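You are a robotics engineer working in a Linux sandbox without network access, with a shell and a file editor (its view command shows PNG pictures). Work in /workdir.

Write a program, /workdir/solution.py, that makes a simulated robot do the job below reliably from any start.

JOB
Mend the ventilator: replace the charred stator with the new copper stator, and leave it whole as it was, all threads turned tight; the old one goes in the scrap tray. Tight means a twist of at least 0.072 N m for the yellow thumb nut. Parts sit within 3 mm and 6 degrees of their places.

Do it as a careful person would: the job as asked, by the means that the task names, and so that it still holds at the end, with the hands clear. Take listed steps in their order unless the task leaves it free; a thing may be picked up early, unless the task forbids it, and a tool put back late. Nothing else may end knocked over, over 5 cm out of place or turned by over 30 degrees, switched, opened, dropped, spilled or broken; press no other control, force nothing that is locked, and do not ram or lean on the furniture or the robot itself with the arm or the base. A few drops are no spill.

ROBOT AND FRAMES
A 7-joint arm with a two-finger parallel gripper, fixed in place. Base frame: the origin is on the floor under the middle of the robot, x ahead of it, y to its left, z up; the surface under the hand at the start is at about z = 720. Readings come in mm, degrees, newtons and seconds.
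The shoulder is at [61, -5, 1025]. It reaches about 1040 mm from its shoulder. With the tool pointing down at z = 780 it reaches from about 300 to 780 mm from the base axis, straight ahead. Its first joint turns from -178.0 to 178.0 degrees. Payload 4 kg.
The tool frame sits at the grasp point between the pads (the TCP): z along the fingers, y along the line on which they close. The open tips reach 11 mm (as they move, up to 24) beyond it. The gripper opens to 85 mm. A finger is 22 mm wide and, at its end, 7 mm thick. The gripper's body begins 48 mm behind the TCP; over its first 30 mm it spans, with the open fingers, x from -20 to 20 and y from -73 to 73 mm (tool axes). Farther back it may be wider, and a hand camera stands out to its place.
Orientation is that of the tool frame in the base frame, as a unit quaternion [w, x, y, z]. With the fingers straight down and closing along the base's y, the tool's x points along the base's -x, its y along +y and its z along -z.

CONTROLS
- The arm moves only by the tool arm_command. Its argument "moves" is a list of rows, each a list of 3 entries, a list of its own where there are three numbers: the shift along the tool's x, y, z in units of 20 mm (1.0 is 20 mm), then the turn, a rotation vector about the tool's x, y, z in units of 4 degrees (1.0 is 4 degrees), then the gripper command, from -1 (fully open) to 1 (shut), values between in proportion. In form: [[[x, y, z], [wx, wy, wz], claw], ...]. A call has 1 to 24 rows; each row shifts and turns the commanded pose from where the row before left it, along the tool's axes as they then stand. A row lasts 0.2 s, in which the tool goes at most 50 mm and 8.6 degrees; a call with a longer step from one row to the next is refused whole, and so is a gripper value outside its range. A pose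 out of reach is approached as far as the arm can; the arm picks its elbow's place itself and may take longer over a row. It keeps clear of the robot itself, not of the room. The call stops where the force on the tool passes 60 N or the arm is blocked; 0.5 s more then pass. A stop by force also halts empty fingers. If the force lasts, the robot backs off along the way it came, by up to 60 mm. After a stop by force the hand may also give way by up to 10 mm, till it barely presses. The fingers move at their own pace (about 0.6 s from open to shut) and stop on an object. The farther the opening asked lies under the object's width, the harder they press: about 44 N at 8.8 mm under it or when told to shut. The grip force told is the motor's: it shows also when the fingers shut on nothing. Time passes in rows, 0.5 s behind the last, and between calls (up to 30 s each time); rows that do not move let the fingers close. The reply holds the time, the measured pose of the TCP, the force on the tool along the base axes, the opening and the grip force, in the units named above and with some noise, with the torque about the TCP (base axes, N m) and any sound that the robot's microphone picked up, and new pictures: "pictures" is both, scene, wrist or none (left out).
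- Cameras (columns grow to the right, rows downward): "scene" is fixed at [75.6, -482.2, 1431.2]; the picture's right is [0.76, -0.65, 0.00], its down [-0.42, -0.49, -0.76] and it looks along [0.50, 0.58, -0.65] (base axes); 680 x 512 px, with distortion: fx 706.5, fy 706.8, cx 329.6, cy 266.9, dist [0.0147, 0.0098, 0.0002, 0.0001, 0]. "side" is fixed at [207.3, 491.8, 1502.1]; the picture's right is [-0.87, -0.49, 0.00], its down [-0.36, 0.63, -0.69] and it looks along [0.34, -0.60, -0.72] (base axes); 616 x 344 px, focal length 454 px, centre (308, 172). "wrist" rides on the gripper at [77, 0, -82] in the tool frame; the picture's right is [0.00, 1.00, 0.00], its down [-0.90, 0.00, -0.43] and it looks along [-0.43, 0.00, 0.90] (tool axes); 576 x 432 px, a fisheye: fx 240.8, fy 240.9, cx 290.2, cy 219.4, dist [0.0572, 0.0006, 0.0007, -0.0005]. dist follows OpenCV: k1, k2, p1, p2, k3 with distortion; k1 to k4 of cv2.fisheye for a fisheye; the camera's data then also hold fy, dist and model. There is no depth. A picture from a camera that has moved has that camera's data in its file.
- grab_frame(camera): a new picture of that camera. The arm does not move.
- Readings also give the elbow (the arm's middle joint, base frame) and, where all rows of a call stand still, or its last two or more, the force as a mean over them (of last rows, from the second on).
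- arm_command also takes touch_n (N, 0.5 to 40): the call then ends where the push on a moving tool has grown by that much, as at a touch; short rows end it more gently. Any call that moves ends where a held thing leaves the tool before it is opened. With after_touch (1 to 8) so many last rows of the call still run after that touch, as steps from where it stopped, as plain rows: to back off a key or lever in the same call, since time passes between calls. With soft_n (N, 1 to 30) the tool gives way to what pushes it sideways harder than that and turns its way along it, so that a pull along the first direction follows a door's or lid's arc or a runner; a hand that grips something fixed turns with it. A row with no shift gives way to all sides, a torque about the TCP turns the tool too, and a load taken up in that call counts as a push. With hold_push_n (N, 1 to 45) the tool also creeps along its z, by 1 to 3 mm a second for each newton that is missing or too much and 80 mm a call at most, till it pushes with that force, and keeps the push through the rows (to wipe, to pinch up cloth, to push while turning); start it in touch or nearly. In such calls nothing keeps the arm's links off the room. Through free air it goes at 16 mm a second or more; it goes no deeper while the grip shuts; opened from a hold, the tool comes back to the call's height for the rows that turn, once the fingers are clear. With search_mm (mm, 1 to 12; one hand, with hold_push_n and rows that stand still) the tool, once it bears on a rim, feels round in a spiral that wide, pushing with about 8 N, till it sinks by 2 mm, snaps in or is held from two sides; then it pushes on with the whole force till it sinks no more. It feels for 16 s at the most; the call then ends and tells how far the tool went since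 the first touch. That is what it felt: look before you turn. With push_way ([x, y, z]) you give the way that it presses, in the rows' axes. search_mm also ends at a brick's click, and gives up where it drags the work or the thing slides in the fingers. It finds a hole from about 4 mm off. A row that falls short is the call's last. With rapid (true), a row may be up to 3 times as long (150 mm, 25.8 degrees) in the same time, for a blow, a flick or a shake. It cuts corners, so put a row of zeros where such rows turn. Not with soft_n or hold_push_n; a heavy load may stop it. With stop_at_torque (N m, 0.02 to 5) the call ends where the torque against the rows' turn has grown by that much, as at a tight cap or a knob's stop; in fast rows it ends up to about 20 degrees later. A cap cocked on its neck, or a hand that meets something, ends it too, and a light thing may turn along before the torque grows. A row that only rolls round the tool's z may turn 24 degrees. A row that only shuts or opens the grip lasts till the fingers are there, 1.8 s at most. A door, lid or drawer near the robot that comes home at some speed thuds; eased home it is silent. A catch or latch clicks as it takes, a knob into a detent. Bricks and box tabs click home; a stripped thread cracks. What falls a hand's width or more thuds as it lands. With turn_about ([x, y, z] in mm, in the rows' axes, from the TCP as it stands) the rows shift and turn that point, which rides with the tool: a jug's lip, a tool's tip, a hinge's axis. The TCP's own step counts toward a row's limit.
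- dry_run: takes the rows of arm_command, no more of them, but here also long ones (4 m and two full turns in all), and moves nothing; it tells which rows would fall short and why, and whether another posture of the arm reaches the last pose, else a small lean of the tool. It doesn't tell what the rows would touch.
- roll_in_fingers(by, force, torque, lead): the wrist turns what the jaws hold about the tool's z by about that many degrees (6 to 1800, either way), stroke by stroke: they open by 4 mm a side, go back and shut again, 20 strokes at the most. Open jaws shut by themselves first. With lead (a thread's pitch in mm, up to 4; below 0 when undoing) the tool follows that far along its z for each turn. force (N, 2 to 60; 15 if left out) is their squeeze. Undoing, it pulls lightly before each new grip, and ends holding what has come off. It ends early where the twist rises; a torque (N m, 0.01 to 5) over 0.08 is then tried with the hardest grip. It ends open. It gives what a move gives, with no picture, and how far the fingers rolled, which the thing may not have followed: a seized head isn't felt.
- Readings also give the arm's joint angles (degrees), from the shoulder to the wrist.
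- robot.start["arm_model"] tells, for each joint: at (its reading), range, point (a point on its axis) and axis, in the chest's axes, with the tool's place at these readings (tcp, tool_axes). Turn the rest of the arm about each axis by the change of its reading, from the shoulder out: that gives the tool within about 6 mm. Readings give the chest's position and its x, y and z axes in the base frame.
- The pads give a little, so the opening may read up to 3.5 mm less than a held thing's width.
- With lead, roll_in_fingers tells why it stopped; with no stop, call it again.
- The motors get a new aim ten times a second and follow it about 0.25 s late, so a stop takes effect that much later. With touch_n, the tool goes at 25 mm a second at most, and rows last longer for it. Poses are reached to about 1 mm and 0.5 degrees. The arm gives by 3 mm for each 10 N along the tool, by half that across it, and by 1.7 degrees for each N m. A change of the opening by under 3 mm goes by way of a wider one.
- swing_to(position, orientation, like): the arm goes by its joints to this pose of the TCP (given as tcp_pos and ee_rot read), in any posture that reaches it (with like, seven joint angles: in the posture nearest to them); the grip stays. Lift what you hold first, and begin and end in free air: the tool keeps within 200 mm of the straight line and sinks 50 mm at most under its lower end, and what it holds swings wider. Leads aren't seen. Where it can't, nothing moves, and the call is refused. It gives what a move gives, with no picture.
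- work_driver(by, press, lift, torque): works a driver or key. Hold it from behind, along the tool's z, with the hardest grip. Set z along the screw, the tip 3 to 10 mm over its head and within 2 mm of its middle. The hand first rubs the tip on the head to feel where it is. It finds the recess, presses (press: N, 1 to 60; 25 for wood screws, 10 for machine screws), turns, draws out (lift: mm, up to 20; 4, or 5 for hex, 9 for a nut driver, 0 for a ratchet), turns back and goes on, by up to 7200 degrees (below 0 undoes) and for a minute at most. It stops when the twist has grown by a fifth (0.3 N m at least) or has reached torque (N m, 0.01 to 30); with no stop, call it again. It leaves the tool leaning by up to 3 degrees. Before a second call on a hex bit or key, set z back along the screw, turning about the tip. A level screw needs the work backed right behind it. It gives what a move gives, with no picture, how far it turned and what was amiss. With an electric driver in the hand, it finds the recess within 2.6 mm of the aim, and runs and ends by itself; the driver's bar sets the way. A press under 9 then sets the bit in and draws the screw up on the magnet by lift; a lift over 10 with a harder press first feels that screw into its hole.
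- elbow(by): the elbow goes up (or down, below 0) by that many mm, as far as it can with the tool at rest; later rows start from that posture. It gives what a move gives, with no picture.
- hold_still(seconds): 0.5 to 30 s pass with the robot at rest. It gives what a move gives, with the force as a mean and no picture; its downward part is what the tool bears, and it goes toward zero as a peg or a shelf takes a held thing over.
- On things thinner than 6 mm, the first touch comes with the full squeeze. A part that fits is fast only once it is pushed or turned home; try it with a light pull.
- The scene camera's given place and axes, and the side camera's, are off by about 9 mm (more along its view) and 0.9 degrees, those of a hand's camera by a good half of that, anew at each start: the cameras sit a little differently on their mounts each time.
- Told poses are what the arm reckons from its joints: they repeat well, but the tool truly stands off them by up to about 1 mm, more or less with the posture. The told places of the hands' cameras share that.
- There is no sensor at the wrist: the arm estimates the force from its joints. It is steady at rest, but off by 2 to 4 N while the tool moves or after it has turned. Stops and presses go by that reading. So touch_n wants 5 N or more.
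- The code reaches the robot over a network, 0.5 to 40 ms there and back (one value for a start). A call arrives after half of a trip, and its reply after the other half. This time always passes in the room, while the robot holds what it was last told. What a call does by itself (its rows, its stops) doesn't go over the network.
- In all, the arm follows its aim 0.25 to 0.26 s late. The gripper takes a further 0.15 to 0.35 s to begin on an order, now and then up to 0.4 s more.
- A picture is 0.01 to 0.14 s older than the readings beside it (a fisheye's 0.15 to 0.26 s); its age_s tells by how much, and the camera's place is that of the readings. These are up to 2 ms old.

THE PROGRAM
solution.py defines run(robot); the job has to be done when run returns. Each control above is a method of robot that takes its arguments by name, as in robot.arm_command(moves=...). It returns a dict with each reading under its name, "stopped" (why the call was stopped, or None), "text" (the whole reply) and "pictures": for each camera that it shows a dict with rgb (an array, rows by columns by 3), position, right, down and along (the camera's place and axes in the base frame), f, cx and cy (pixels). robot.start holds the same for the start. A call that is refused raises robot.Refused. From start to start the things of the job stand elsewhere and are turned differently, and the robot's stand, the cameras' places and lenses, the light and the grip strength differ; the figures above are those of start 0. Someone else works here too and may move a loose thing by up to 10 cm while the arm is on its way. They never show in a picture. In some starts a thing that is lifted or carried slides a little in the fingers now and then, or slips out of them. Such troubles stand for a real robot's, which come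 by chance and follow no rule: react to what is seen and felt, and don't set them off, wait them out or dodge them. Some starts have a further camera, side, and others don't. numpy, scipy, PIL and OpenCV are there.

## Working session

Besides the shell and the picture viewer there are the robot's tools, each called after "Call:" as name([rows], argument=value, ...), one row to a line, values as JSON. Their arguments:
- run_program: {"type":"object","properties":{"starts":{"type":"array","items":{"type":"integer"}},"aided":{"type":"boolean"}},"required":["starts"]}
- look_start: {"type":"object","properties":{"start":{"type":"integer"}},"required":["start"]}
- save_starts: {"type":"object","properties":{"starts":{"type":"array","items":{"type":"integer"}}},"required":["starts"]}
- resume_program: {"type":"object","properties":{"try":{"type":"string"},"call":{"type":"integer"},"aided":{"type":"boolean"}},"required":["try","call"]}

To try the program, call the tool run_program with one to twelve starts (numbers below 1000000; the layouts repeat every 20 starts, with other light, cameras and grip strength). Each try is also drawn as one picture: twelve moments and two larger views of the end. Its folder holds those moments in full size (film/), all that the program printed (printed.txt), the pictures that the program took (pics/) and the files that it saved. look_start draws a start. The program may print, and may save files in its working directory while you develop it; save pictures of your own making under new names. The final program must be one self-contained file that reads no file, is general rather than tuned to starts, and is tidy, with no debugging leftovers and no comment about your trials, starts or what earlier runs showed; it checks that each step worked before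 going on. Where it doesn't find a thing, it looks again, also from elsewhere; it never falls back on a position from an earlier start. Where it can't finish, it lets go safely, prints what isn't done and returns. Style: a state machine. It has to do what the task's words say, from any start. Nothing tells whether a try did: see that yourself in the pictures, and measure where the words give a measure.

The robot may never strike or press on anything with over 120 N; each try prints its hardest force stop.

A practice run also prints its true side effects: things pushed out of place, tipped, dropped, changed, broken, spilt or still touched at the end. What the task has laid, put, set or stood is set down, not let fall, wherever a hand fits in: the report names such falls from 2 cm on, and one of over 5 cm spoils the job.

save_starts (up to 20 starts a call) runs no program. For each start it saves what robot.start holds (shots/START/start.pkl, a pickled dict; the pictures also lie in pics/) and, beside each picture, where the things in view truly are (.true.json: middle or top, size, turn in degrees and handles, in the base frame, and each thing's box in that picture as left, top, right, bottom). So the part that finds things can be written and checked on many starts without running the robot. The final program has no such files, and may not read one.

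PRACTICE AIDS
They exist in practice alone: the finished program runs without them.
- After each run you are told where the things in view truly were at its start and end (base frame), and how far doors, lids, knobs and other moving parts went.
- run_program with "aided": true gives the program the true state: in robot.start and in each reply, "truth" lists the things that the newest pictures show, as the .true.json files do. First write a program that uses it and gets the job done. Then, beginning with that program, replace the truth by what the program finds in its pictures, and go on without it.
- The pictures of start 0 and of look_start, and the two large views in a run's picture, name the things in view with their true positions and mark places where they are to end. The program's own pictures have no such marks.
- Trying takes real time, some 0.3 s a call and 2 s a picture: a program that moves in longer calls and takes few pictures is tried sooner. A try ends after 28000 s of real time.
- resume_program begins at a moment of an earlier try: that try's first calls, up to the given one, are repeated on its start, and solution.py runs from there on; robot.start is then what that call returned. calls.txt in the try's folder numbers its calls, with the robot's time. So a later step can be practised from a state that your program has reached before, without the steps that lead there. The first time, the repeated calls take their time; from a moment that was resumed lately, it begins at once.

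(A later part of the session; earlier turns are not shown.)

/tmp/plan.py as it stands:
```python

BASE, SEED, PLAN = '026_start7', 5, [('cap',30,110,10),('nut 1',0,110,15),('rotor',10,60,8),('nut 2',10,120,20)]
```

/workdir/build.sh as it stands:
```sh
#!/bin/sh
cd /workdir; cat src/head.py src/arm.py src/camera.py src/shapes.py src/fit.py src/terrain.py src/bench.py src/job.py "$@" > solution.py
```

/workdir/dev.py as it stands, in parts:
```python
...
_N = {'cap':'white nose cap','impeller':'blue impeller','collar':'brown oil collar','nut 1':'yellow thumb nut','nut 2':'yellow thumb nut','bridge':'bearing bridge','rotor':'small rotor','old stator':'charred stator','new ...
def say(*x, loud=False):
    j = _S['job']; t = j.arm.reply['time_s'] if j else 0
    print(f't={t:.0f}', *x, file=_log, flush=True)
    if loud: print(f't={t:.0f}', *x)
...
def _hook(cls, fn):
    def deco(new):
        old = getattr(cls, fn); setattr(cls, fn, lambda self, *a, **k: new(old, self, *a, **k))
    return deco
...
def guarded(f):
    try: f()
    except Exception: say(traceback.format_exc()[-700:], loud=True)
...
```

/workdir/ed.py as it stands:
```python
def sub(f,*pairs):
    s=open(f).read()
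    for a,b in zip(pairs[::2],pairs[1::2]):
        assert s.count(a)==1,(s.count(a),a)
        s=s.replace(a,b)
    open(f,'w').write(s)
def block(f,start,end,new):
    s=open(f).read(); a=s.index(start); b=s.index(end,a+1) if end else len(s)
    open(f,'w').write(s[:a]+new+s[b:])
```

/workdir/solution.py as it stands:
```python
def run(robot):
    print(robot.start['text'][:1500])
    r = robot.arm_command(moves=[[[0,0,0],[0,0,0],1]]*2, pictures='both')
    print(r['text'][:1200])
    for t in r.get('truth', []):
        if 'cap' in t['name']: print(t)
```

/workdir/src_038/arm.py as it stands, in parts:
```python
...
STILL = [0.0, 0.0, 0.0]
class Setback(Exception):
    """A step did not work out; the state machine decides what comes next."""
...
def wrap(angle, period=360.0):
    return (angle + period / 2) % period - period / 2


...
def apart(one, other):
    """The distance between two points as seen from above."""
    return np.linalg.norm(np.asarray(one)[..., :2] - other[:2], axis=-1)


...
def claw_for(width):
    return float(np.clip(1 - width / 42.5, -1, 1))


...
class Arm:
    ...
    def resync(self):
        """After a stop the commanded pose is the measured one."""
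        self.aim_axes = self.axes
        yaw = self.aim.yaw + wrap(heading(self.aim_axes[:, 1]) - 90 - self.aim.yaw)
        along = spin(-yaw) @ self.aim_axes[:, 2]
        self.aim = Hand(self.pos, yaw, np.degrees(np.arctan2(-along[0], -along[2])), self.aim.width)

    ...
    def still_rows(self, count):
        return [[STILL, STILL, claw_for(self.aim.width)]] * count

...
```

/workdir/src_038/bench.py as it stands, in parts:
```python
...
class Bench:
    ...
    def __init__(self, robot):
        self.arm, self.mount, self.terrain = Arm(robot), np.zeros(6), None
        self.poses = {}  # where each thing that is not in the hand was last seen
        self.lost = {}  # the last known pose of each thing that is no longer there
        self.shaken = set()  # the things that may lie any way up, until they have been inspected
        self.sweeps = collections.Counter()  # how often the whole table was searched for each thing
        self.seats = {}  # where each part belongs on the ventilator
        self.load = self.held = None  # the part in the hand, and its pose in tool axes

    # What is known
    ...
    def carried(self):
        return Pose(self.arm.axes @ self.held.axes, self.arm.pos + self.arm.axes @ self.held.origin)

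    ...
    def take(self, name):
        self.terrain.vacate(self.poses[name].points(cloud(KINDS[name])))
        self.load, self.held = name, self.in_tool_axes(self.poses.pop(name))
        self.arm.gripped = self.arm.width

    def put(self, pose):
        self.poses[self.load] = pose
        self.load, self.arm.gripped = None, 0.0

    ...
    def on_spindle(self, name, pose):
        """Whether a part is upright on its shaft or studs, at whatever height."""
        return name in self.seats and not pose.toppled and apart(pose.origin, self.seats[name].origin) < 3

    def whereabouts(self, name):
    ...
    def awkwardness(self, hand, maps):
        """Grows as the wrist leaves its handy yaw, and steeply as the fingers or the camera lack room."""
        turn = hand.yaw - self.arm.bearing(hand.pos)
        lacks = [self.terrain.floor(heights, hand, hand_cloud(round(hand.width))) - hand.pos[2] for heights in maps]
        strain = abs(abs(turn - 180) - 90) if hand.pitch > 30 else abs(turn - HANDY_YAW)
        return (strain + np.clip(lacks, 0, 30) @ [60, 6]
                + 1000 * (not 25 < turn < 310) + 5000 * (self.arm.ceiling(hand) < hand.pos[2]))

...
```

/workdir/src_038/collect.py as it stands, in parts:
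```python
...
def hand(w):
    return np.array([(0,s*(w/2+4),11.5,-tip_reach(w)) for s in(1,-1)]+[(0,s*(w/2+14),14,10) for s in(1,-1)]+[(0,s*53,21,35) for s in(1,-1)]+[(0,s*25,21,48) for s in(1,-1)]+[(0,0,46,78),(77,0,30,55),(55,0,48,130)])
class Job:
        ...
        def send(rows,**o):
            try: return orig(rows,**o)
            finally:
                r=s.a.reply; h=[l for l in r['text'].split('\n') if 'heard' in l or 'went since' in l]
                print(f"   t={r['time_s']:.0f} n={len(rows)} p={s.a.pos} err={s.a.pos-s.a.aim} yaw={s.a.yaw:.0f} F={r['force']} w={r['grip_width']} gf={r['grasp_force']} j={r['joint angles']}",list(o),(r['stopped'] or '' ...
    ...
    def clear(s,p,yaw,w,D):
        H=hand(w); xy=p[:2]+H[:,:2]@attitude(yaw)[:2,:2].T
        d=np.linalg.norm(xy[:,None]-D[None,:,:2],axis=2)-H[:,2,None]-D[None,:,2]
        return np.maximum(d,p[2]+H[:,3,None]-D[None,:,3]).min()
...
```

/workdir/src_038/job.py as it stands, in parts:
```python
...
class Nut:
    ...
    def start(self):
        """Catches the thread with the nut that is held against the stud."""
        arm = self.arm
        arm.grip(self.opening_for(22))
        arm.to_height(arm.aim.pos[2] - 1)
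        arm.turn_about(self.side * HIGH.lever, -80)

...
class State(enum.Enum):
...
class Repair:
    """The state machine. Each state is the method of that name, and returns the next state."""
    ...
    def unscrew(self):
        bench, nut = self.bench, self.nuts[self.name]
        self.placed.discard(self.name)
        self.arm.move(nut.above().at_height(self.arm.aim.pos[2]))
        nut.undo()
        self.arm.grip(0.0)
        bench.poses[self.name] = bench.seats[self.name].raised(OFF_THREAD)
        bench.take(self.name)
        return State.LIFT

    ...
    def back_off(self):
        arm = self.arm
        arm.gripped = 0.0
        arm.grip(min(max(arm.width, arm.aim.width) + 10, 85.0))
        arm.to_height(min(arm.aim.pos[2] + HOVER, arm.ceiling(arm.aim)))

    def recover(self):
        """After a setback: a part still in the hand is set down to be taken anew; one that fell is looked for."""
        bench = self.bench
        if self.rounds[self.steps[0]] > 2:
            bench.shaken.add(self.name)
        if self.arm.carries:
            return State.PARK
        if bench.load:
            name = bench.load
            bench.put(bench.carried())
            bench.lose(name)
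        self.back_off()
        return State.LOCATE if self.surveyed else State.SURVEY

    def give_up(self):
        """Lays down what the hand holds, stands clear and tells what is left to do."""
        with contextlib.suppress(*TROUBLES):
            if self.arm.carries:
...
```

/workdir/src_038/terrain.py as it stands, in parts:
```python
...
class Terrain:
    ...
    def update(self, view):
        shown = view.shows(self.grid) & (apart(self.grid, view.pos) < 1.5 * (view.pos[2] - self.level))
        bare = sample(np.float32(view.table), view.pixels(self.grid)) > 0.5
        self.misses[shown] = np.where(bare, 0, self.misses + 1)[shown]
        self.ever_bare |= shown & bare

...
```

View /workdir/v/sheet.png

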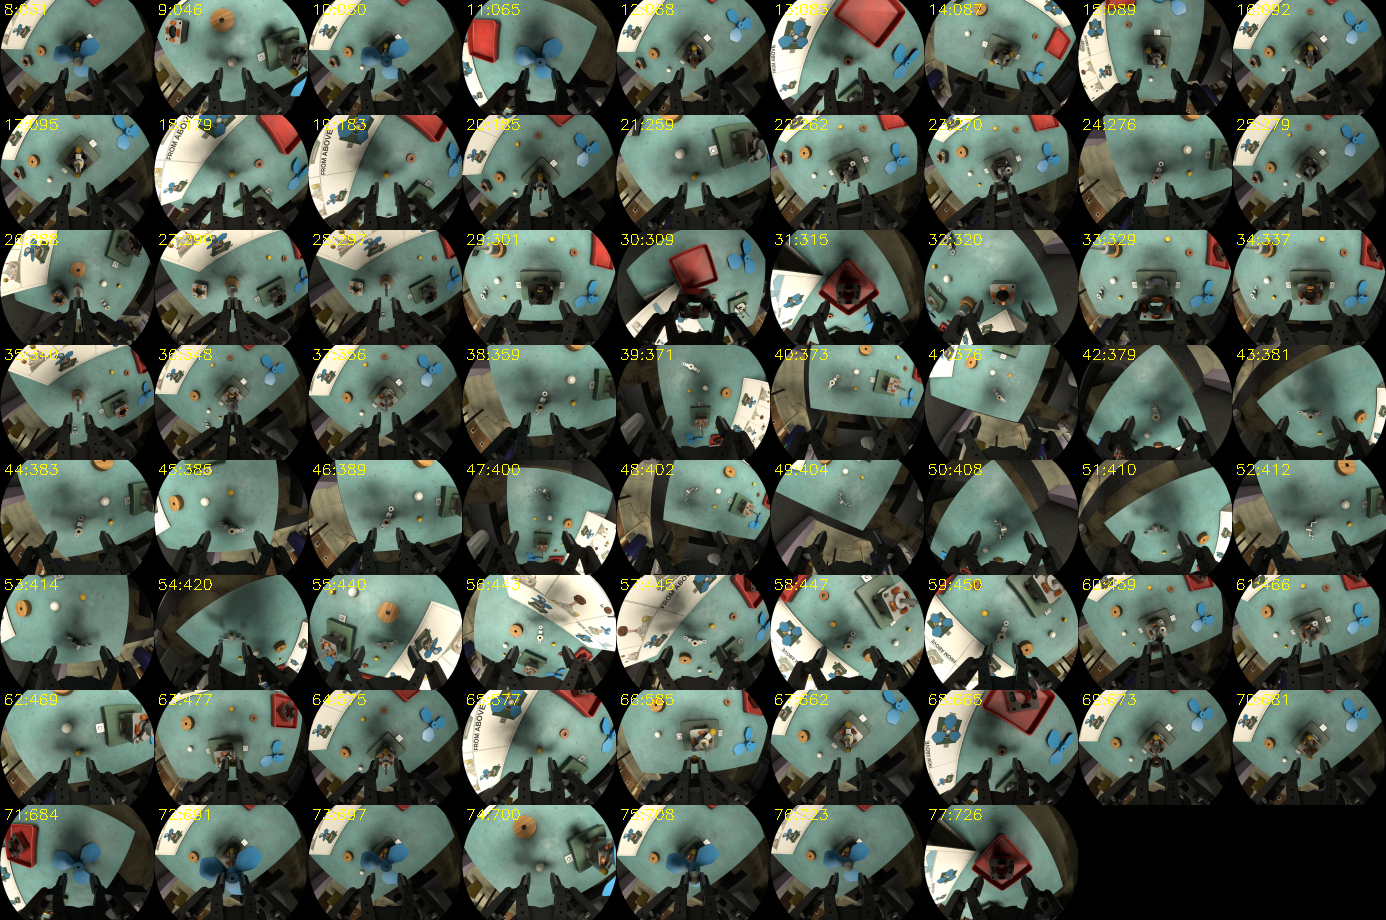

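```bash
cd /workdir && cat ed.py && python3 - <<'E'
from ed import *
sub('bench', '''        self.seats = {}  # where each part belongs on the ventilator
''', '''        self.seats = {}  # where each part belongs on the ventilator
        self.tried = []  # the grasps since the last one that worked
''')
sub('bench', '''        self.arm.gripped = self.arm.width
''', '''        self.arm.gripped, self.tried = self.arm.width, []
''')
sub('bench', '''        """Grows as the wrist leaves its handy yaw, and steeply as the fingers or the camera lack room."""
''', '''        """Grows as the wrist leaves its handy yaw; steeply as the hand lacks room or has failed there before."""
''')
sub('bench', '''        return (strain + np.clip(lacks, 0, 30) @ [60, 6]
''', '''        failures = sum(apart(hand.pos, other.pos) < 12 and abs(wrap(hand.yaw - other.yaw, 180)) < 25
                       and hand.pitch == other.pitch for other in self.tried)
        return (strain + np.clip(lacks, 0, 30) @ [60, 6] + 700 * failures
''')
sub('job', '''        self.placed.discard(self.name)
        arm.aim = replace(arm.aim, width=hand.width)
''', '''        self.placed.discard(self.name)
        self.bench.tried.append(hand)
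        arm.aim = replace(arm.aim, width=hand.width)
''')
sub('job', '''    def recover(self):
''', '''    def uncover(self):
        """Has the impeller moved first if its blades may be hiding the step's part or keeping the hand off it."""
        bench, name = self.bench, self.name
        if name == "impeller" or "impeller" not in bench.poses:
            return
        pose = bench.poses.get(name)
        hidden = pose is None and bench.sweeps[name] == 2
        blocked = (pose is not None and len(bench.tried) == 2 and not bench.on_spindle(name, pose)
                   and apart(pose.origin, bench.poses["impeller"].origin) < 140)
        if hidden or blocked:
            refit = [(name, "table"), ("impeller", self.goal)] if bench.whereabouts("impeller") != "table" else []
            self.steps[:0] = [("impeller", "table"), *refit]
            self.placed.discard("impeller")

    def recover(self):
''')
sub('job', '''        self.back_off()
        return State.LOCATE if self.surveyed else State.SURVEY
''', '''        self.back_off()
        if not self.surveyed:
            return State.SURVEY
        self.uncover()
        return State.LOCATE
''')
E
cat > t_drop2.py <<'E'


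@_hook(Bench, 'take')
def _(old, b, name):
    old(b, name)
    if _S.get('drops'):
        _S['fuse'] = int(_S['rng'].integers(0, 20)); _S['burnt'] = 0
@_hook(Arm, 'send')
def _(old, a, rows, **o):
    if _S.get('fuse') is None or not a.carries or _S['state'] == 'lift' or set(o) - {'pictures', 'touch_n'}: return old(a, rows, **o)
    if 'touch_n' in o or (_S['burnt'] > 8 and len(rows) < 5): rows, o, _S['fuse'] = a.still_rows(3), {}, 0
    if _S['fuse'] >= len(rows):
        _S['fuse'] -= len(rows); _S['burnt'] += len(rows); return old(a, rows, **o)
    k, _S['fuse'] = _S['fuse'], None; _S['drops'] -= 1
    w = min(a.gripped + 12, 85); a.gripped = 0.0
    rows = rows[:k] + [[r[0], r[1], claw_for(w)] for r in rows[k:k + 4]] + [[STILL, STILL, claw_for(w)]] * 2
    a.aim = replace(a.aim, width=w); old(a, rows); a.resync()
    a.send(a.still_rows(2), pictures='scene')
    j = _S['job']; say('DROPPED', j.steps[0], a.pos - j.bench.centre, [(np.array(t['centre']) - j.bench.centre, t['tilt']) for t in a.reply.get('truth', []) if t['name'] == _N[j.name]])
    raise Setback('dropped')
def run(robot):
    _S['rng'] = np.random.default_rng(int(robot.start['pictures']['wrist']['rgb'].sum()) + SEED)
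    j = _S['job'] = Repair(robot); j.withdraw = lambda: State.END; b = j.bench; dead = set()
    survey = j.survey; j.survey = lambda: State.LOCATE if j.surveyed else survey()
    import io
    for name, goal, drops in PLAN:
        t = j.arm.reply['time_s']
        if name in dead or t > LIMIT or len(dead) > 1: continue
        j.steps = [(name, goal)]; j.rounds.clear(); b.sweeps.clear(); _S.update(drops=drops, fuse=None)
        with contextlib.redirect_stdout(io.StringIO()) as out: guarded(j.run)
        if 'Traceback' in out.getvalue() or 'File' in out.getvalue(): print(out.getvalue()[-700:])
        if b.load: b.put(b.carried())
        if j.steps: dead.add(name)
        if drops or j.steps: say('RESULT', name, goal, 'ok' if not j.steps else 'FAILED ' + j.trouble, sum(j.rounds.values()), f"{j.arm.reply['time_s'] - t:.0f}s", loud=bool(j.steps))
E
cat > mkdrop2.sh <<'E'
#!/bin/sh
# usage: mkdrop2.sh SEED LIMIT PLAN   (PLAN: python list of (name, goal, drops))
printf "\nSEED, LIMIT, PLAN = %s, %s, %s\n" "$1" "$2" "$3" > /tmp/plan.py
./build.sh dev.py && cat /tmp/plan.py t_drop2.py >> solution.py && python3 -m py_compile solution.py
E
chmod +x mkdrop2.sh; ./mkdrop2.sh 0 1900 "[(n,g,1) for n,g in [('cap','table'),('impeller','table'),('collar','table'),('collar','ventilator'),('impeller','ventilator'),('cap','ventilator')]*3]"
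```

```text
def sub(f,*pairs):
    s=open(f).read()
    for a,b in zip(pairs[::2],pairs[1::2]):
        assert s.count(a)==1,(s.count(a),a)
        s=s.replace(a,b)
    open(f,'w').write(s)
def block(f,start,end,new):
    s=open(f).read(); a=s.index(start); b=s.index(end,a+1) if end else len(s)
    open(f,'w').write(s[:a]+new+s[b:])
Traceback (most recent call last):
  File "<stdin>", line 2, in <module>
  File "/workdir/ed.py", line 2, in sub
    s=open(f).read()
      ~~~~^^^
FileNotFoundError: [Errno 2] No such file or directory: 'bench'
```

```bash
cd /workdir && python3 - <<'E'
from ed import *
sub('src/bench.py', '''        self.seats = {}  # where each part belongs on the ventilator
''', '''        self.seats = {}  # where each part belongs on the ventilator
        self.tried = []  # the grasps since the last one that worked
''', '''        self.arm.gripped = self.arm.width
''', '''        self.arm.gripped, self.tried = self.arm.width, []
''', '''        """Grows as the wrist leaves its handy yaw, and steeply as the fingers or the camera lack room."""
''', '''        """Grows as the wrist leaves its handy yaw; steeply as the hand lacks room or has failed there before."""
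''', '''        return (strain + np.clip(lacks, 0, 30) @ [60, 6]
''', '''        failures = sum(apart(hand.pos, other.pos) < 12 and abs(wrap(hand.yaw - other.yaw, 180)) < 25
                       and hand.pitch == other.pitch for other in self.tried)
        return (strain + np.clip(lacks, 0, 30) @ [60, 6] + 700 * failures
''')
sub('src/job.py', '''        self.placed.discard(self.name)
        arm.aim = replace(arm.aim, width=hand.width)
''', '''        self.placed.discard(self.name)
        self.bench.tried.append(hand)
        arm.aim = replace(arm.aim, width=hand.width)
''', '''    def recover(self):
''', '''    def uncover(self):
        """Has the impeller moved first if its blades may be hiding the step's part or keeping the hand off it."""
        bench, name = self.bench, self.name
        if name == "impeller" or "impeller" not in bench.poses:
            return
        pose = bench.poses.get(name)
        hidden = pose is None and bench.sweeps[name] == 1
        blocked = (pose is not None and len(bench.tried) == 2 and not bench.on_spindle(name, pose)
                   and apart(pose.origin, bench.poses["impeller"].origin) < 140)
        if hidden or blocked:
            refit = [(name, "table"), ("impeller", self.goal)] if bench.whereabouts("impeller") != "table" else []
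            self.steps[:0] = [("impeller", "table"), *refit]
            self.placed.discard("impeller")

    def recover(self):
''', '''        self.back_off()
        return State.LOCATE if self.surveyed else State.SURVEY
''', '''        self.back_off()
        if not self.surveyed:
            return State.SURVEY
        self.uncover()
        return State.LOCATE
''')
E
./mkdrop2.sh 0 1900 "[(n,g,1) for n,g in [('cap','table'),('impeller','table'),('collar','table'),('collar','ventilator'),('impeller','ventilator'),('cap','ventilator')]*3]"; grep -c uncover solution.py
```

```text
2
```

```bash
cd /workdir && python3 - <<'E'
from ed import *
block('src/job.py','    def uncover(self):','    def recover(self):','''    def uncover(self):
        """Has the impeller moved first if its blades may be hiding the step's part or keeping the hand off it."""
        bench, name = self.bench, self.name
        impeller, pose = bench.poses.get("impeller"), bench.poses.get(name)
        if not impeller or name == "impeller" or (name != "cap" and bench.on_spindle("impeller", impeller)):
            return
        hidden = not pose and bench.sweeps[name] == 1
        blocked = (pose and len(bench.tried) == 2 and not bench.on_spindle(name, pose)
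                   and apart(pose.origin, impeller.origin) < 140)
        if hidden or blocked:
            refit = [(name, "table"), ("impeller", self.goal)] if bench.on_spindle("impeller", impeller) else []
            self.steps[:0] = [("impeller", "table"), *refit]
            self.placed.discard("impeller")

''')
E
./mkdrop2.sh 0 1900 "[(n,g,1) for n,g in [('cap','table'),('impeller','table'),('collar','table'),('collar','ventilator'),('impeller','ventilator'),('cap','ventilator')]*3]"
```

```text
(no output)
```

Call:
run_program(starts=[400,401,403,406,409,411], aided=true)

```text
start 400: the program ran to its end; ended at 3630 s after 903 calls; force stops 1, the hardest at 68 N; side effects: none; picture: runs/040_start400/film.png
truly, at the start (base frame, mm): copper stator middle [581.0, 242.0, 739.0], turned -89.0 degrees; small rotor middle [500.0, 15.0, 799.0], turned -90.0 degrees; bearing bridge middle [500.0, 15.0, 801.0], turned -90.0 degrees; brown oil collar middle [500.0, 15.0, 818.0], turned -90.0 degrees; blue impeller middle [500.0, 4.0, 835.0], turned -90.0 degrees; yellow thumb nut middle [477.0, 38.0, 799.0], turned -90.0 degrees; white nose cap middle [500.0, 15.0, 857.0], turned -90.0 degrees; charred stator middle [500.0, 15.0, 777.0], turned -90.0 degrees; scrap top [640.0, -215.0, 724.0], turned -90.0 degrees; rotor rest middle [620.0, 145.0, 731.0], turned -90.0 degrees; scrap tray middle [640.0, -215.0, 734.0], turned -90.0 degrees; ventilator leaflet middle [814.0, 15.0, 853.0], turned -90.0 degrees
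truly, at the end (base frame, mm): copper stator middle [581.0, 242.0, 739.0], turned -89.0 degrees; small rotor middle [500.0, 15.0, 799.0], turned -92.0 degrees; bearing bridge middle [500.0, 15.0, 801.0], turned -90.0 degrees; brown oil collar middle [500.0, 14.0, 818.0], turned -90.0 degrees; blue impeller middle [492.0, 8.0, 835.0], turned -138.0 degrees; yellow thumb nut middle [477.0, 38.0, 799.0], turned -90.0 degrees; white nose cap middle [479.0, -141.0, 730.0], turned 130.0 degrees; charred stator middle [500.0, 15.0, 777.0], turned -90.0 degrees; scrap top [640.0, -215.0, 724.0], turned -90.0 degrees; scrap tray middle [640.0, -215.0, 734.0], turned -90.0 degrees; rotor rest middle [620.0, 145.0, 731.0], turned -90.0 degrees; ventilator leaflet middle [814.0, 15.0, 853.0], turned -90.0 degrees

start 401: the program ran to its end; ended at 1930 s after 821 calls; force stops 1, the hardest at 73 N; side effects: none; picture: runs/040_start401/film.png
truly, at the start (base frame, mm): copper stator middle [534.0, 306.0, 739.0], turned -83.0 degrees; small rotor middle [450.0, 65.0, 799.0], turned -90.0 degrees; bearing bridge middle [450.0, 65.0, 801.0], turned -90.0 degrees; blue impeller middle [450.0, 54.0, 835.0], turned -90.0 degrees; yellow thumb nut middle [427.0, 88.0, 799.0], turned -90.0 degrees; white nose cap middle [450.0, 65.0, 857.0], turned -90.0 degrees; charred stator middle [450.0, 65.0, 777.0], turned -90.0 degrees; scrap top [582.0, 93.0, 724.0], turned 93.0 degrees; scrap tray middle [582.0, 93.0, 734.0], turned 93.0 degrees; rotor rest middle [570.0, 195.0, 731.0], turned -90.0 degrees; ventilator leaflet middle [764.0, 65.0, 853.0], turned -90.0 degrees
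truly, at the end (base frame, mm): copper stator middle [534.0, 306.0, 739.0], turned -83.0 degrees; small rotor middle [450.0, 65.0, 799.0], turned -90.0 degrees; bearing bridge middle [450.0, 65.0, 801.0], turned -90.0 degrees; brown oil collar middle [450.0, 65.0, 818.0], turned -45.0 degrees; blue impeller middle [450.0, 54.0, 835.0], turned -91.0 degrees; yellow thumb nut middle [473.0, 42.0, 799.0], turned -90.0 degrees; yellow thumb nut middle [427.0, 88.0, 799.0], turned -90.0 degrees; white nose cap middle [471.0, 214.0, 730.0], turned -160.0 degrees; charred stator middle [450.0, 65.0, 777.0], turned -90.0 degrees; scrap top [582.0, 93.0, 724.0], turned 93.0 degrees; rotor rest middle [570.0, 195.0, 731.0], turned -90.0 degrees; scrap tray middle [582.0, 93.0, 734.0], turned 93.0 degrees; ventilator leaflet middle [764.0, 65.0, 853.0], turned -90.0 degrees

start 403: the program ran to its end; ended at 11165 s after 2717 calls; force stops 2, the hardest at 73 N; side effects: none; picture: runs/040_start403/film.png
truly, at the start (base frame, mm): copper stator middle [568.0, 369.0, 739.0], turned 47.0 degrees; small rotor middle [500.0, 115.0, 799.0], turned -90.0 degrees; bearing bridge middle [500.0, 115.0, 801.0], turned -90.0 degrees; blue impeller middle [500.0, 104.0, 835.0], turned -90.0 degrees; yellow thumb nut middle [477.0, 138.0, 799.0], turned -90.0 degrees; white nose cap middle [500.0, 115.0, 857.0], turned -90.0 degrees; charred stator middle [500.0, 115.0, 777.0], turned -90.0 degrees; scrap top [640.0, -115.0, 724.0], turned -90.0 degrees; rotor rest middle [620.0, 245.0, 731.0], turned -90.0 degrees; ventilator leaflet middle [814.0, 115.0, 853.0], turned -90.0 degrees
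truly, at the end (base frame, mm): copper stator middle [568.0, 369.0, 739.0], turned 47.0 degrees; small rotor middle [500.0, 115.0, 799.0], turned -95.0 degrees; bearing bridge middle [500.0, 115.0, 801.0], turned -90.0 degrees; brown oil collar middle [500.0, 115.0, 818.0], turned -144.0 degrees; blue impeller middle [444.0, -102.0, 731.0], turned -131.0 degrees; yellow thumb nut middle [523.0, 92.0, 799.0], turned -90.0 degrees; yellow thumb nut middle [477.0, 138.0, 799.0], turned -90.0 degrees; white nose cap middle [438.0, -224.0, 731.0], turned -48.0 degrees; charred stator middle [500.0, 115.0, 777.0], turned -90.0 degrees; scrap top [640.0, -115.0, 724.0], turned -90.0 degrees; scrap tray middle [640.0, -115.0, 734.0], turned -90.0 degrees; rotor rest middle [620.0, 245.0, 731.0], turned -90.0 degrees; ventilator leaflet middle [814.0, 115.0, 853.0], turned -90.0 degrees
t=11165 RESULT cap ventilator FAILED the cap is not where it seems to be 33 10677s

start 406: the program ran to its end; ended at 1188 s after 609 calls; force stops 0; side effects: none; picture: runs/040_start406/film.png
truly, at the start (base frame, mm): copper stator middle [714.0, 184.0, 739.0], turned -114.0 degrees; small rotor middle [450.0, -85.0, 799.0], turned -90.0 degrees; bearing bridge middle [450.0, -85.0, 801.0], turned -90.0 degrees; blue impeller middle [450.0, -96.0, 835.0], turned -90.0 degrees; yellow thumb nut middle [427.0, -62.0, 799.0], turned -90.0 degrees; white nose cap middle [450.0, -85.0, 857.0], turned -90.0 degrees; charred stator middle [450.0, -85.0, 777.0], turned -90.0 degrees; scrap top [590.0, -315.0, 724.0], turned -90.0 degrees; scrap tray middle [590.0, -315.0, 734.0], turned -90.0 degrees
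truly, at the end (base frame, mm): copper stator middle [714.0, 184.0, 739.0], turned -114.0 degrees; small rotor middle [450.0, -85.0, 799.0], turned -90.0 degrees; bearing bridge middle [450.0, -85.0, 801.0], turned -90.0 degrees; brown oil collar middle [450.0, -85.0, 818.0], turned -83.0 degrees; blue impeller middle [446.0, 5.0, 740.0], turned -171.0 degrees; yellow thumb nut middle [473.0, -108.0, 799.0], turned -90.0 degrees; yellow thumb nut middle [427.0, -62.0, 799.0], turned -90.0 degrees; white nose cap middle [471.0, -235.0, 730.0], turned -90.0 degrees; charred stator middle [450.0, -85.0, 777.0], turned -90.0 degrees; scrap top [590.0, -315.0, 724.0], turned -90.0 degrees; rotor rest middle [570.0, 45.0, 731.0], turned -90.0 degrees; ventilator leaflet middle [764.0, -85.0, 853.0], turned -90.0 degrees; scrap tray middle [590.0, -315.0, 734.0], turned -90.0 degrees
t=688 RESULT collar table FAILED the collar is nowhere to be seen 21 490s
t=1188 RESULT impeller ventilator FAILED the impeller is not where it seems to be 20 500s

start 409: the program ran to its end; ended at 1601 s after 828 calls; force stops 1, the hardest at 65 N; side effects: none; picture: runs/040_start409/film.png
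truly, at the start (base frame, mm): copper stator middle [490.0, 120.0, 739.0], turned 109.0 degrees; small rotor middle [450.0, -35.0, 799.0], turned -90.0 degrees; bearing bridge middle [450.0, -35.0, 801.0], turned -90.0 degrees; brown oil collar middle [450.0, -35.0, 818.0], turned -90.0 degrees; blue impeller middle [450.0, -46.0, 835.0], turned -90.0 degrees; yellow thumb nut middle [473.0, -58.0, 799.0], turned -90.0 degrees; yellow thumb nut middle [427.0, -12.0, 799.0], turned -90.0 degrees; white nose cap middle [450.0, -35.0, 857.0], turned -90.0 degrees; charred stator middle [450.0, -35.0, 777.0], turned -90.0 degrees; scrap top [590.0, -265.0, 724.0], turned -90.0 degrees; scrap tray middle [590.0, -265.0, 734.0], turned -90.0 degrees
truly, at the end (base frame, mm): copper stator middle [490.0, 120.0, 739.0], turned 109.0 degrees; small rotor middle [450.0, -35.0, 799.0], turned -99.0 degrees; bearing bridge middle [450.0, -35.0, 801.0], turned -90.0 degrees; brown oil collar middle [450.0, -35.0, 818.0], turned -114.0 degrees; blue impeller middle [393.0, -151.0, 731.0], turned -101.0 degrees; yellow thumb nut middle [473.0, -58.0, 799.0], turned -90.0 degrees; yellow thumb nut middle [427.0, -12.0, 799.0], turned -90.0 degrees; white nose cap middle [380.0, 6.0, 731.0], turned 34.0 degrees; charred stator middle [450.0, -35.0, 777.0], turned -90.0 degrees; scrap top [599.0, -268.0, 724.0], turned -83.0 degrees; scrap tray middle [599.0, -268.0, 734.0], turned -83.0 degrees; rotor rest middle [570.0, 95.0, 731.0], turned -90.0 degrees; ventilator leaflet middle [764.0, -35.0, 853.0], turned -90.0 degrees
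t=701 RESULT cap table FAILED something is in the way of the fingers 21 701s
t=1601 RESULT impeller table FAILED it does not stay in its place 21 169s

start 411: the program ran to its end; ended at 9739 s after 2325 calls; force stops 0; side effects: none; picture: runs/040_start411/film.png
truly, at the start (base frame, mm): copper stator middle [557.0, 272.0, 739.0], turned 91.0 degrees; small rotor middle [450.0, -35.0, 799.0], turned -90.0 degrees; bearing bridge middle [450.0, -35.0, 801.0], turned -90.0 degrees; brown oil collar middle [450.0, -35.0, 818.0], turned -90.0 degrees; blue impeller middle [450.0, -46.0, 835.0], turned -90.0 degrees; yellow thumb nut middle [473.0, -58.0, 799.0], turned -90.0 degrees; yellow thumb nut middle [427.0, -12.0, 799.0], turned -90.0 degrees; white nose cap middle [450.0, -35.0, 857.0], turned -90.0 degrees; charred stator middle [450.0, -35.0, 777.0], turned -90.0 degrees; scrap top [590.0, -265.0, 724.0], turned -90.0 degrees; scrap tray middle [590.0, -265.0, 734.0], turned -90.0 degrees
truly, at the end (base frame, mm): copper stator middle [557.0, 272.0, 739.0], turned 91.0 degrees; small rotor middle [450.0, -35.0, 799.0], turned -90.0 degrees; bearing bridge middle [450.0, -35.0, 801.0], turned -90.0 degrees; brown oil collar middle [449.0, -35.0, 818.0], turned -88.0 degrees; blue impeller middle [513.0, 60.0, 731.0], turned -41.0 degrees; yellow thumb nut middle [473.0, -58.0, 799.0], turned -90.0 degrees; yellow thumb nut middle [427.0, -12.0, 799.0], turned -90.0 degrees; white nose cap middle [457.0, -362.0, 731.0], turned -2.0 degrees; charred stator middle [450.0, -35.0, 777.0], turned -90.0 degrees; scrap top [590.0, -265.0, 724.0], turned -90.0 degrees; scrap tray middle [590.0, -265.0, 734.0], turned -90.0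 degrees; rotor rest middle [565.0, 94.0, 731.0], turned -86.0 degrees; ventilator leaflet middle [764.0, -35.0, 853.0], turned -90.0 degrees
t=351 RESULT impeller table FAILED something is in the way of the fingers 20 210s
t=9739 RESULT cap ventilator FAILED the cap is not where it seems to be 20 9265s
```

```bash
cd /workdir; for s in 400 401 403 406 409 411; do echo "== $s"; grep -h "DROPPED\|RESULT" runs/040_start$s/detail.txt | sed "s/array//g; s/  */ /g; s/[(),']//g" | cut -c1-130; done
```

```text
== 400
t=73 DROPPED cap table [-19.7 149.5 87.6] [[ 51.9 320.  12.8] 118]
t=3630 RESULT cap table ok 11 3630s
== 401
t=74 DROPPED cap table [ 19.8 149.6 44.8] [[-21.4 164.8 11.3] 157]
t=332 RESULT cap table ok 5 332s
t=349 DROPPED impeller table [ 109.2 -180.9 136.3] [[ 86.6 -161.2 11.3] 0]
t=391 RESULT impeller table ok 3 60s
t=410 DROPPED collar table [ 109.5 -100.8 45.8] [[ 107.6 -101.2 4.3] 0]
t=447 RESULT collar table ok 3 56s
t=461 DROPPED collar ventilator [ -0.1 0.7 169. ] [[-0.4 -0.2 98.3] 0]
t=503 RESULT collar ventilator ok 3 56s
t=521 DROPPED impeller ventilator [ 0.8 -0.6 181.3] [[ -2.4 -10.2 115.3] 0]
t=564 RESULT impeller ventilator ok 3 61s
t=579 DROPPED cap ventilator [ -5. -31. 163.3] [[-12.4 -99.2 10.3] 0]
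t=668 RESULT cap ventilator ok 3 105s
t=681 DROPPED cap table [ 12.1 89.3 162. ] [[ -0.4 -0.2 137.3] 0]
t=1532 RESULT cap table ok 6 863s
t=1551 DROPPED impeller table [ 29.7 -210.3 58.5] [[ 21.6 -217.2 11.3] 0]
t=1590 RESULT impeller table ok 3 59s
t=1609 DROPPED collar table [ 109.6 -101.2 46.9] [[127.6 -94.2 4.3] 180]
t=1646 RESULT collar table ok 3 56s
t=1661 DROPPED collar ventilator [ -1.1 -0.8 169.6] [[-0.4 -0.2 99.3] 180]
t=1704 RESULT collar ventilator ok 3 58s
t=1721 DROPPED impeller ventilator [ 21.4 -150.7 175.4] [[ 23.6 -217.2 11.3] 0]
t=1767 RESULT impeller ventilator ok 3 63s
t=1785 DROPPED cap ventilator [ -0.2 -0.4 170.2] [[ -0.4 -0.2 138.3] 0]
t=1835 RESULT cap ventilator ok 3 69s
t=1848 DROPPED cap table [ 18.3 149.9 46.3] [[ 4.6 139.8 10.3] 0]
t=1930 RESULT cap table ok 3 95s
== 403
t=71 DROPPED cap table [ 20.1 149.4 85.4] [[ 19.9 150.9 10.4] 0]
t=144 RESULT cap table ok 3 144s
t=162 DROPPED impeller table [ -50.7 -209.9 58.6] [[ -91.1 -243.1 11.4] 0]
t=203 RESULT impeller table ok 3 58s
t=220 DROPPED collar table [ 109.9 -100.3 46. ] [[128.9 -96.1 4.4] 180]
t=257 RESULT collar table ok 3 55s
t=270 DROPPED collar ventilator [ 22. -19.9 161.3] [[ 69.9 -82.1 4.4] 0]
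t=313 RESULT collar ventilator ok 3 56s
t=331 DROPPED impeller ventilator [ -0.1 -0. 181.4] [[ -21.1 -103.1 18.4] 18]
t=488 RESULT impeller ventilator ok 7 175s
t=506 DROPPED cap ventilator [ -0.5 -0. 172. ] [[ -4.1 0.9 139.4] 22]
t=11165 RESULT cap ventilator FAILED the cap is not where it seems to be 33 10677s
== 406
t=65 DROPPED cap table [ 17.5 -150.6 46.2] [[ 16.5 -164.9 10.6] 0]
t=139 RESULT cap table ok 3 139s
t=159 DROPPED impeller table [-30.8 210.5 59.1] [[-25.5 203.1 11.6] 0]
t=198 RESULT impeller table ok 3 58s
t=214 DROPPED collar table [ 66.4 -60.5 162.1] [[-0.5 0.1 98.6] 0]
t=688 RESULT collar table FAILED the collar is nowhere to be seen 21 490s
t=708 DROPPED impeller ventilator [ -0.6 -0.4 179. ] [[-10.5 0.1 142.6] 54]
t=1188 RESULT impeller ventilator FAILED the impeller is not where it seems to be 20 500s
== 409
t=65 DROPPED cap table [ 15.9 -119.7 165.8] [[ -0.3 -43.  122.4] 13]
t=701 RESULT cap table FAILED something is in the way of the fingers 21 701s
t=733 RESULT impeller table ok 0 32s
t=752 DROPPED collar table [ 110. -101.1 43.6] [[117.7 -96.  4.4] 0]
t=789 RESULT collar table ok 3 56s
t=804 DROPPED collar ventilator [ -1.1 -0.1 169.4] [[-0.3 -1.  98.4] 0]
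t=848 RESULT collar ventilator ok 3 58s
t=866 DROPPED impeller ventilator [ 0.1 -0.1 180.7] [[ 0.7 -11.  115.4] 0]
t=909 RESULT impeller ventilator ok 3 61s
t=924 DROPPED impeller table [ -51. -209.6 175.2] [[ -34.3 -122.  17.4] 15]
t=1128 RESULT impeller table ok 8 219s
t=1146 DROPPED collar table [ 110.4 -100.5 45.4] [[ 109.7 -101.  4.4] 0]
t=1184 RESULT collar table ok 3 56s
t=1198 DROPPED collar ventilator [ -0.3 -0.3 169.8] [[-0.3 -1.  98.4] 0]
t=1241 RESULT collar ventilator ok 3 57s
t=1259 DROPPED impeller ventilator [ -0.3 0.3 180.5] [[-28.3 -99.  18.4] 18]
t=1431 RESULT impeller ventilator ok 10 190s
t=1444 DROPPED impeller table [ -36.8 -149.7 176.3] [[ -14.3 -102.  18.4] 18]
t=1601 RESULT impeller table FAILED it does not stay in its place 21 169s
== 411
t=65 DROPPED cap table [ 19.8 -149.9 45.6] [[ 20.9 -150.7 10.4] 0]
t=141 RESULT cap table ok 3 141s
t=158 DROPPED impeller table [-21.8 150. 177. ] [[30.9 88.3 23.4] 17]
t=351 RESULT impeller table FAILED something is in the way of the fingers 20 210s
t=372 DROPPED collar table [110.6 -99.8 42.5] [[112.9 -99.7 4.4] 0]
t=409 RESULT collar table ok 3 58s
t=424 DROPPED collar ventilator [ 0.5 -0.2 170.2] [[ 0.9 0.3 98.4] 0]
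t=474 RESULT collar ventilator ok 3 65s
t=491 DROPPED cap ventilator [ 0.2 -1.2 171.2] [[ 7.9 -326.7 11.4] 90]
t=9739 RESULT cap ventilator FAILED the cap is not where it seems to be 20 9265s
```

```bash
cd /workdir && cat tl.sh; f() { grep -v "^   \|PIC\|DRY\|SWING" runs/040_start$1/detail.txt | awk -v a=$2 -v b=$3 '{t=substr($1,3)+0; if(t>=a&&t<=b)print}' | sed "s/  */ /g; s/[(),']//g; s/ cpu.*//" | cut -c1-135 | head -$4; echo; }; f 400 73 700 30; f 411 491 1100 24; f 403 506 900 16
```

```text
#!/bin/sh
# tl.sh run from to [all]
awk -F'[= ]+' -v a=$2 -v b=$3 '{t=($1==""?$3:$2)} t>=a && t<=b' runs/$1/detail.txt | sed 's/ e=\[[^]]*\]//; s/the force on the tool changed.*//; s/ cpu.*//' | if [ -z "$4" ]; then grep -v "^   t=" | grep -v -E "STATE (RECOVER|LOCATE|LIFT)" | sed 's/^t=[0-9]* PIC \([0-9]*\).*/#\1/' | tr '\n' '~' | sed 's/\(#[0-9]*\)~/\1 /g' | tr '~' '\n'; else cat; fi | cut -c1-170
t=73 DROPPED cap table [-19.7 149.5 87.6] [array[ 51.9 320.  12.8] 118]
t=73 SETBACK PARK [cap table] dropped at [-19.7 149.5 87.6]
t=73 STATE RECOVER [cap table] 2
t=76 STATE LOCATE [cap table] 2
t=90 SPOT cap 0.26 [-1.3 87.9 37.5] yaw 1 tilt 90 TRUE tilt 118 c [551.0 334.0 731.0]
t=130 INSPECT cap True 0.21 [510.1 93.6 744.9] yaw -5 tilt 14 TRUE tilt 118 c [551.0 334.0 731.0]
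t=145 SEE cap free 0.00 [511.8 79.6 734.7] yaw -0.6 tilt 14 d [ 0.2 -11.9 0. ] TRUE tilt 118 c [551.0 334.0 731.0]
t=160 SEE cap spindle 0.08 [499.1 14. 834. ] yaw 29.5 tilt 0 d [ 0. 0. -10.2] TRUE tilt 118 c [551.0 334.0 731.0]
t=160 SPOT cap 0.30 [ 2.7 71.2 26. ] yaw 0 tilt 0 TRUE tilt 118 c [551.0 334.0 731.0]
t=196 INSPECT cap False 0.15 [515. 96.3 754.7] yaw 0 tilt 0 TRUE tilt 118 c [551.0 334.0 731.0]
t=220 SPOT cap 0.29 [ 3.1 71.4 26. ] yaw 0 tilt 0 TRUE tilt 118 c [551.0 334.0 731.0]
t=255 INSPECT cap True 0.23 [507.3 90.4 739.2] yaw -6 tilt 29 TRUE tilt 118 c [551.0 334.0 731.0]
t=272 SEE cap free 0.45 [503.9 86.4 730. ] yaw -7.2 tilt 29 d [ 1.1 -1.7 0. ] TRUE tilt 118 c [551.0 334.0 731.0]
t=276 STATE RECOVER [cap table] 4
t=278 STATE LOCATE [cap table] 4
t=296 INSPECT cap False 0.18 [505.7 92.4 736.4] yaw 179 tilt 90 TRUE tilt 118 c [551.0 334.0 731.0]
t=324 SEE cap spindle 0.09 [499.1 14. 835.6] yaw 29.5 tilt 0 d [ 0. 0. -8.6] TRUE tilt 118 c [551.0 334.0 731.0]
t=324 SPOT cap 0.21 [ 2.5 64.2 37.5] yaw 176 tilt 90 TRUE tilt 118 c [551.0 334.0 731.0]
t=361 INSPECT cap False 0.09 [514.2 96.4 754.7] yaw 0 tilt 0 TRUE tilt 118 c [551.0 334.0 731.0]
t=391 SPOT cap 0.23 [ 3.7 66.3 37.5] yaw 178 tilt 90 TRUE tilt 118 c [551.0 334.0 731.0]
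t=430 INSPECT cap False 0.09 [514.9 96.6 754.7] yaw 0 tilt 0 TRUE tilt 118 c [551.0 334.0 731.0]
t=457 SPOT cap 0.21 [ 4.5 66.5 37.5] yaw -180 tilt 90 TRUE tilt 118 c [551.0 334.0 731.0]
t=501 INSPECT cap False 0.09 [514.9 96.4 754.7] yaw 0 tilt 0 TRUE tilt 118 c [551.0 334.0 731.0]
t=528 SPOT cap 0.22 [ 4.1 66.6 37.5] yaw 179 tilt 90 TRUE tilt 118 c [551.0 334.0 731.0]
t=568 INSPECT cap False 0.08 [514.7 96.6 754.7] yaw 0 tilt 0 TRUE tilt 118 c [551.0 334.0 731.0]
t=594 SPOT cap 0.23 [ 4. 85.7 37.5] yaw 2 tilt 90 TRUE tilt 118 c [551.0 334.0 731.0]
t=634 INSPECT cap False 0.09 [514.9 96.9 754.7] yaw 0 tilt 0 TRUE tilt 118 c [551.0 334.0 731.0]
t=660 SPOT cap 0.21 [ 4. 66.3 37.5] yaw 179 tilt 90 TRUE tilt 118 c [551.0 334.0 731.0]
t=699 INSPECT cap False 0.08 [514.7 97.3 754.7] yaw 0 tilt 0 TRUE tilt 118 c [551.0 334.0 731.0]

t=491 DROPPED cap ventilator [ 0.2 -1.2 171.2] [array[ 7.9 -326.7 11.4] 90]
t=491 SETBACK INSERT [cap ventilator] dropped at [ 0.2 -1.2 171.2]
t=491 STATE RECOVER [cap ventilator] 2
t=493 STATE LOCATE [cap ventilator] 2
t=507 SEE cap spindle 0.23 [449.1 -35.3 808.2] yaw 30.0 tilt 0 d [ 0. 0. -37.3] TRUE tilt 90 c [457.0 -362.0 731.0]
t=507 SPOT cap 0.33 [ 1.2 -54.2 37.5] yaw -1 tilt 90 TRUE tilt 90 c [457.0 -362.0 731.0]
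t=552 INSPECT cap False 0.05 [ 465.2 -100.8 756.1] yaw 0 tilt 0 TRUE tilt 90 c [457.0 -362.0 731.0]
t=583 SEE cap spindle 0.00 [449.1 -35.3 848.9] yaw 30.0 tilt 0 d [0. 0. 3.4] TRUE tilt 90 c [457.0 -362.0 731.0]
t=583 SPOT cap 0.40 [ 2.3 -70.5 26. ] yaw 0 tilt 0 TRUE tilt 90 c [457.0 -362.0 731.0]
t=632 INSPECT cap False 0.06 [ 467.2 -101.9 756.1] yaw 0 tilt 0 TRUE tilt 90 c [457.0 -362.0 731.0]
t=661 SEE cap spindle 0.01 [449.1 -35.3 840.3] yaw 30.0 tilt 0 d [ 0. 0. -5.3] TRUE tilt 90 c [457.0 -362.0 731.0]
t=661 SPOT cap 0.45 [ 0.3 -69.5 0. ] yaw 0 tilt 0 TRUE tilt 90 c [457.0 -362.0 731.0]
t=687 INSPECT cap True 0.40 [ 449.2 -104.9 721.3] yaw 22 tilt 67 TRUE tilt 90 c [457.0 -362.0 731.0]
t=710 SEE cap free 0.11 [ 445.8 -110.7 717.2] yaw 3.5 tilt 67 d [-2.7 3.8 0. ] TRUE tilt 90 c [457.0 -362.0 731.0]
t=723 SEE cap spindle 0.00 [449.1 -35.3 857.2] yaw 30.0 tilt 0 d [ 0. 0. 11.6] TRUE tilt 90 c [457.0 -362.0 731.0]
t=723 SPOT cap 0.39 [ 0.6 -83. 37.5] yaw 180 tilt 90 TRUE tilt 90 c [457.0 -362.0 731.0]
t=771 INSPECT cap False 0.04 [ 466.8 -102.6 756.1] yaw 0 tilt 0 TRUE tilt 90 c [457.0 -362.0 731.0]
t=802 SEE cap spindle 0.02 [449.1 -35.3 842.1] yaw 30.0 tilt 0 d [ 0. 0. -3.4] TRUE tilt 90 c [457.0 -362.0 731.0]
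t=802 SPOT cap 0.39 [ 3.1 -70.9 26. ] yaw 0 tilt 0 TRUE tilt 90 c [457.0 -362.0 731.0]
t=846 INSPECT cap False 0.06 [ 467.5 -102.2 756.1] yaw 0 tilt 0 TRUE tilt 90 c [457.0 -362.0 731.0]
t=875 SEE cap spindle 0.19 [449.1 -35.3 812.3] yaw 30.0 tilt 0 d [ 0. 0. -33.3] TRUE tilt 90 c [457.0 -362.0 731.0]
t=875 SPOT cap 0.41 [ 3.2 -70.8 26. ] yaw 0 tilt 0 TRUE tilt 90 c [457.0 -362.0 731.0]
t=922 INSPECT cap False 0.05 [ 467.4 -102.8 756.1] yaw 0 tilt 0 TRUE tilt 90 c [457.0 -362.0 731.0]
t=955 SEE cap spindle 0.01 [449.1 -35.3 841.6] yaw 30.0 tilt 0 d [ 0. 0. -3.9] TRUE tilt 90 c [457.0 -362.0 731.0]

t=506 DROPPED cap ventilator [ -0.5 -0. 172. ] [array[ -4.1 0.9 139.4] 22]
t=506 SETBACK INSERT [cap ventilator] dropped at [ -0.5 -0. 172. ]
t=506 STATE RECOVER [cap ventilator] 2
t=508 STATE LOCATE [cap ventilator] 2
t=523 SEE cap spindle 0.31 [500.1 115.1 858.1] yaw 29.8 tilt 0 d [ 0. 0. 12.5] TRUE tilt 22 c [496.0 116.0 859.0]
t=523 SPOT cap 0.59 [-8.6 62.9 37.5] yaw 94 tilt 90 TRUE tilt 22 c [496.0 116.0 859.0]
t=557 INSPECT cap True 0.20 [512.8 195.6 753.5] yaw 14 tilt 74 TRUE tilt 118 c [438.0 -224.0 731.0]
t=580 SEE cap free 0.22 [501.4 211.7 750.5] yaw 8.3 tilt 74 d [-10.8 6.1 0. ] TRUE tilt 118 c [438.0 -224.0 731.0]
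t=582 SEE cap free 0.18 [500.5 213.2 750.5] yaw 10.2 tilt 74 d [-1. 1.5 0. ] TRUE tilt 118 c [438.0 -224.0 731.0]
t=595 SPOT cap 0.31 [ 2. 84.4 37.5] yaw -4 tilt 90 TRUE tilt 118 c [438.0 -224.0 731.0]
t=637 INSPECT cap False 0.16 [513.1 197.4 754.5] yaw 16 tilt 71 TRUE tilt 118 c [438.0 -224.0 731.0]
t=665 SPOT cap 0.30 [ 2.7 73.9 26. ] yaw 0 tilt 0 TRUE tilt 118 c [438.0 -224.0 731.0]
t=706 INSPECT cap False 0.10 [513. 201.7 756.1] yaw 0 tilt 0 TRUE tilt 118 c [438.0 -224.0 731.0]
t=733 SPOT cap 0.29 [ 2.6 73.1 26. ] yaw 0 tilt 0 TRUE tilt 118 c [438.0 -224.0 731.0]
t=773 INSPECT cap True 0.42 [500.3 186.8 724. ] yaw -3 tilt 72 TRUE tilt 118 c [438.0 -224.0 731.0]
t=789 SEE cap free 0.00 [492.2 188.9 720.8] yaw -3.3 tilt 72 d [-8. -8. 0.] TRUE tilt 118 c [438.0 -224.0 731.0]
```

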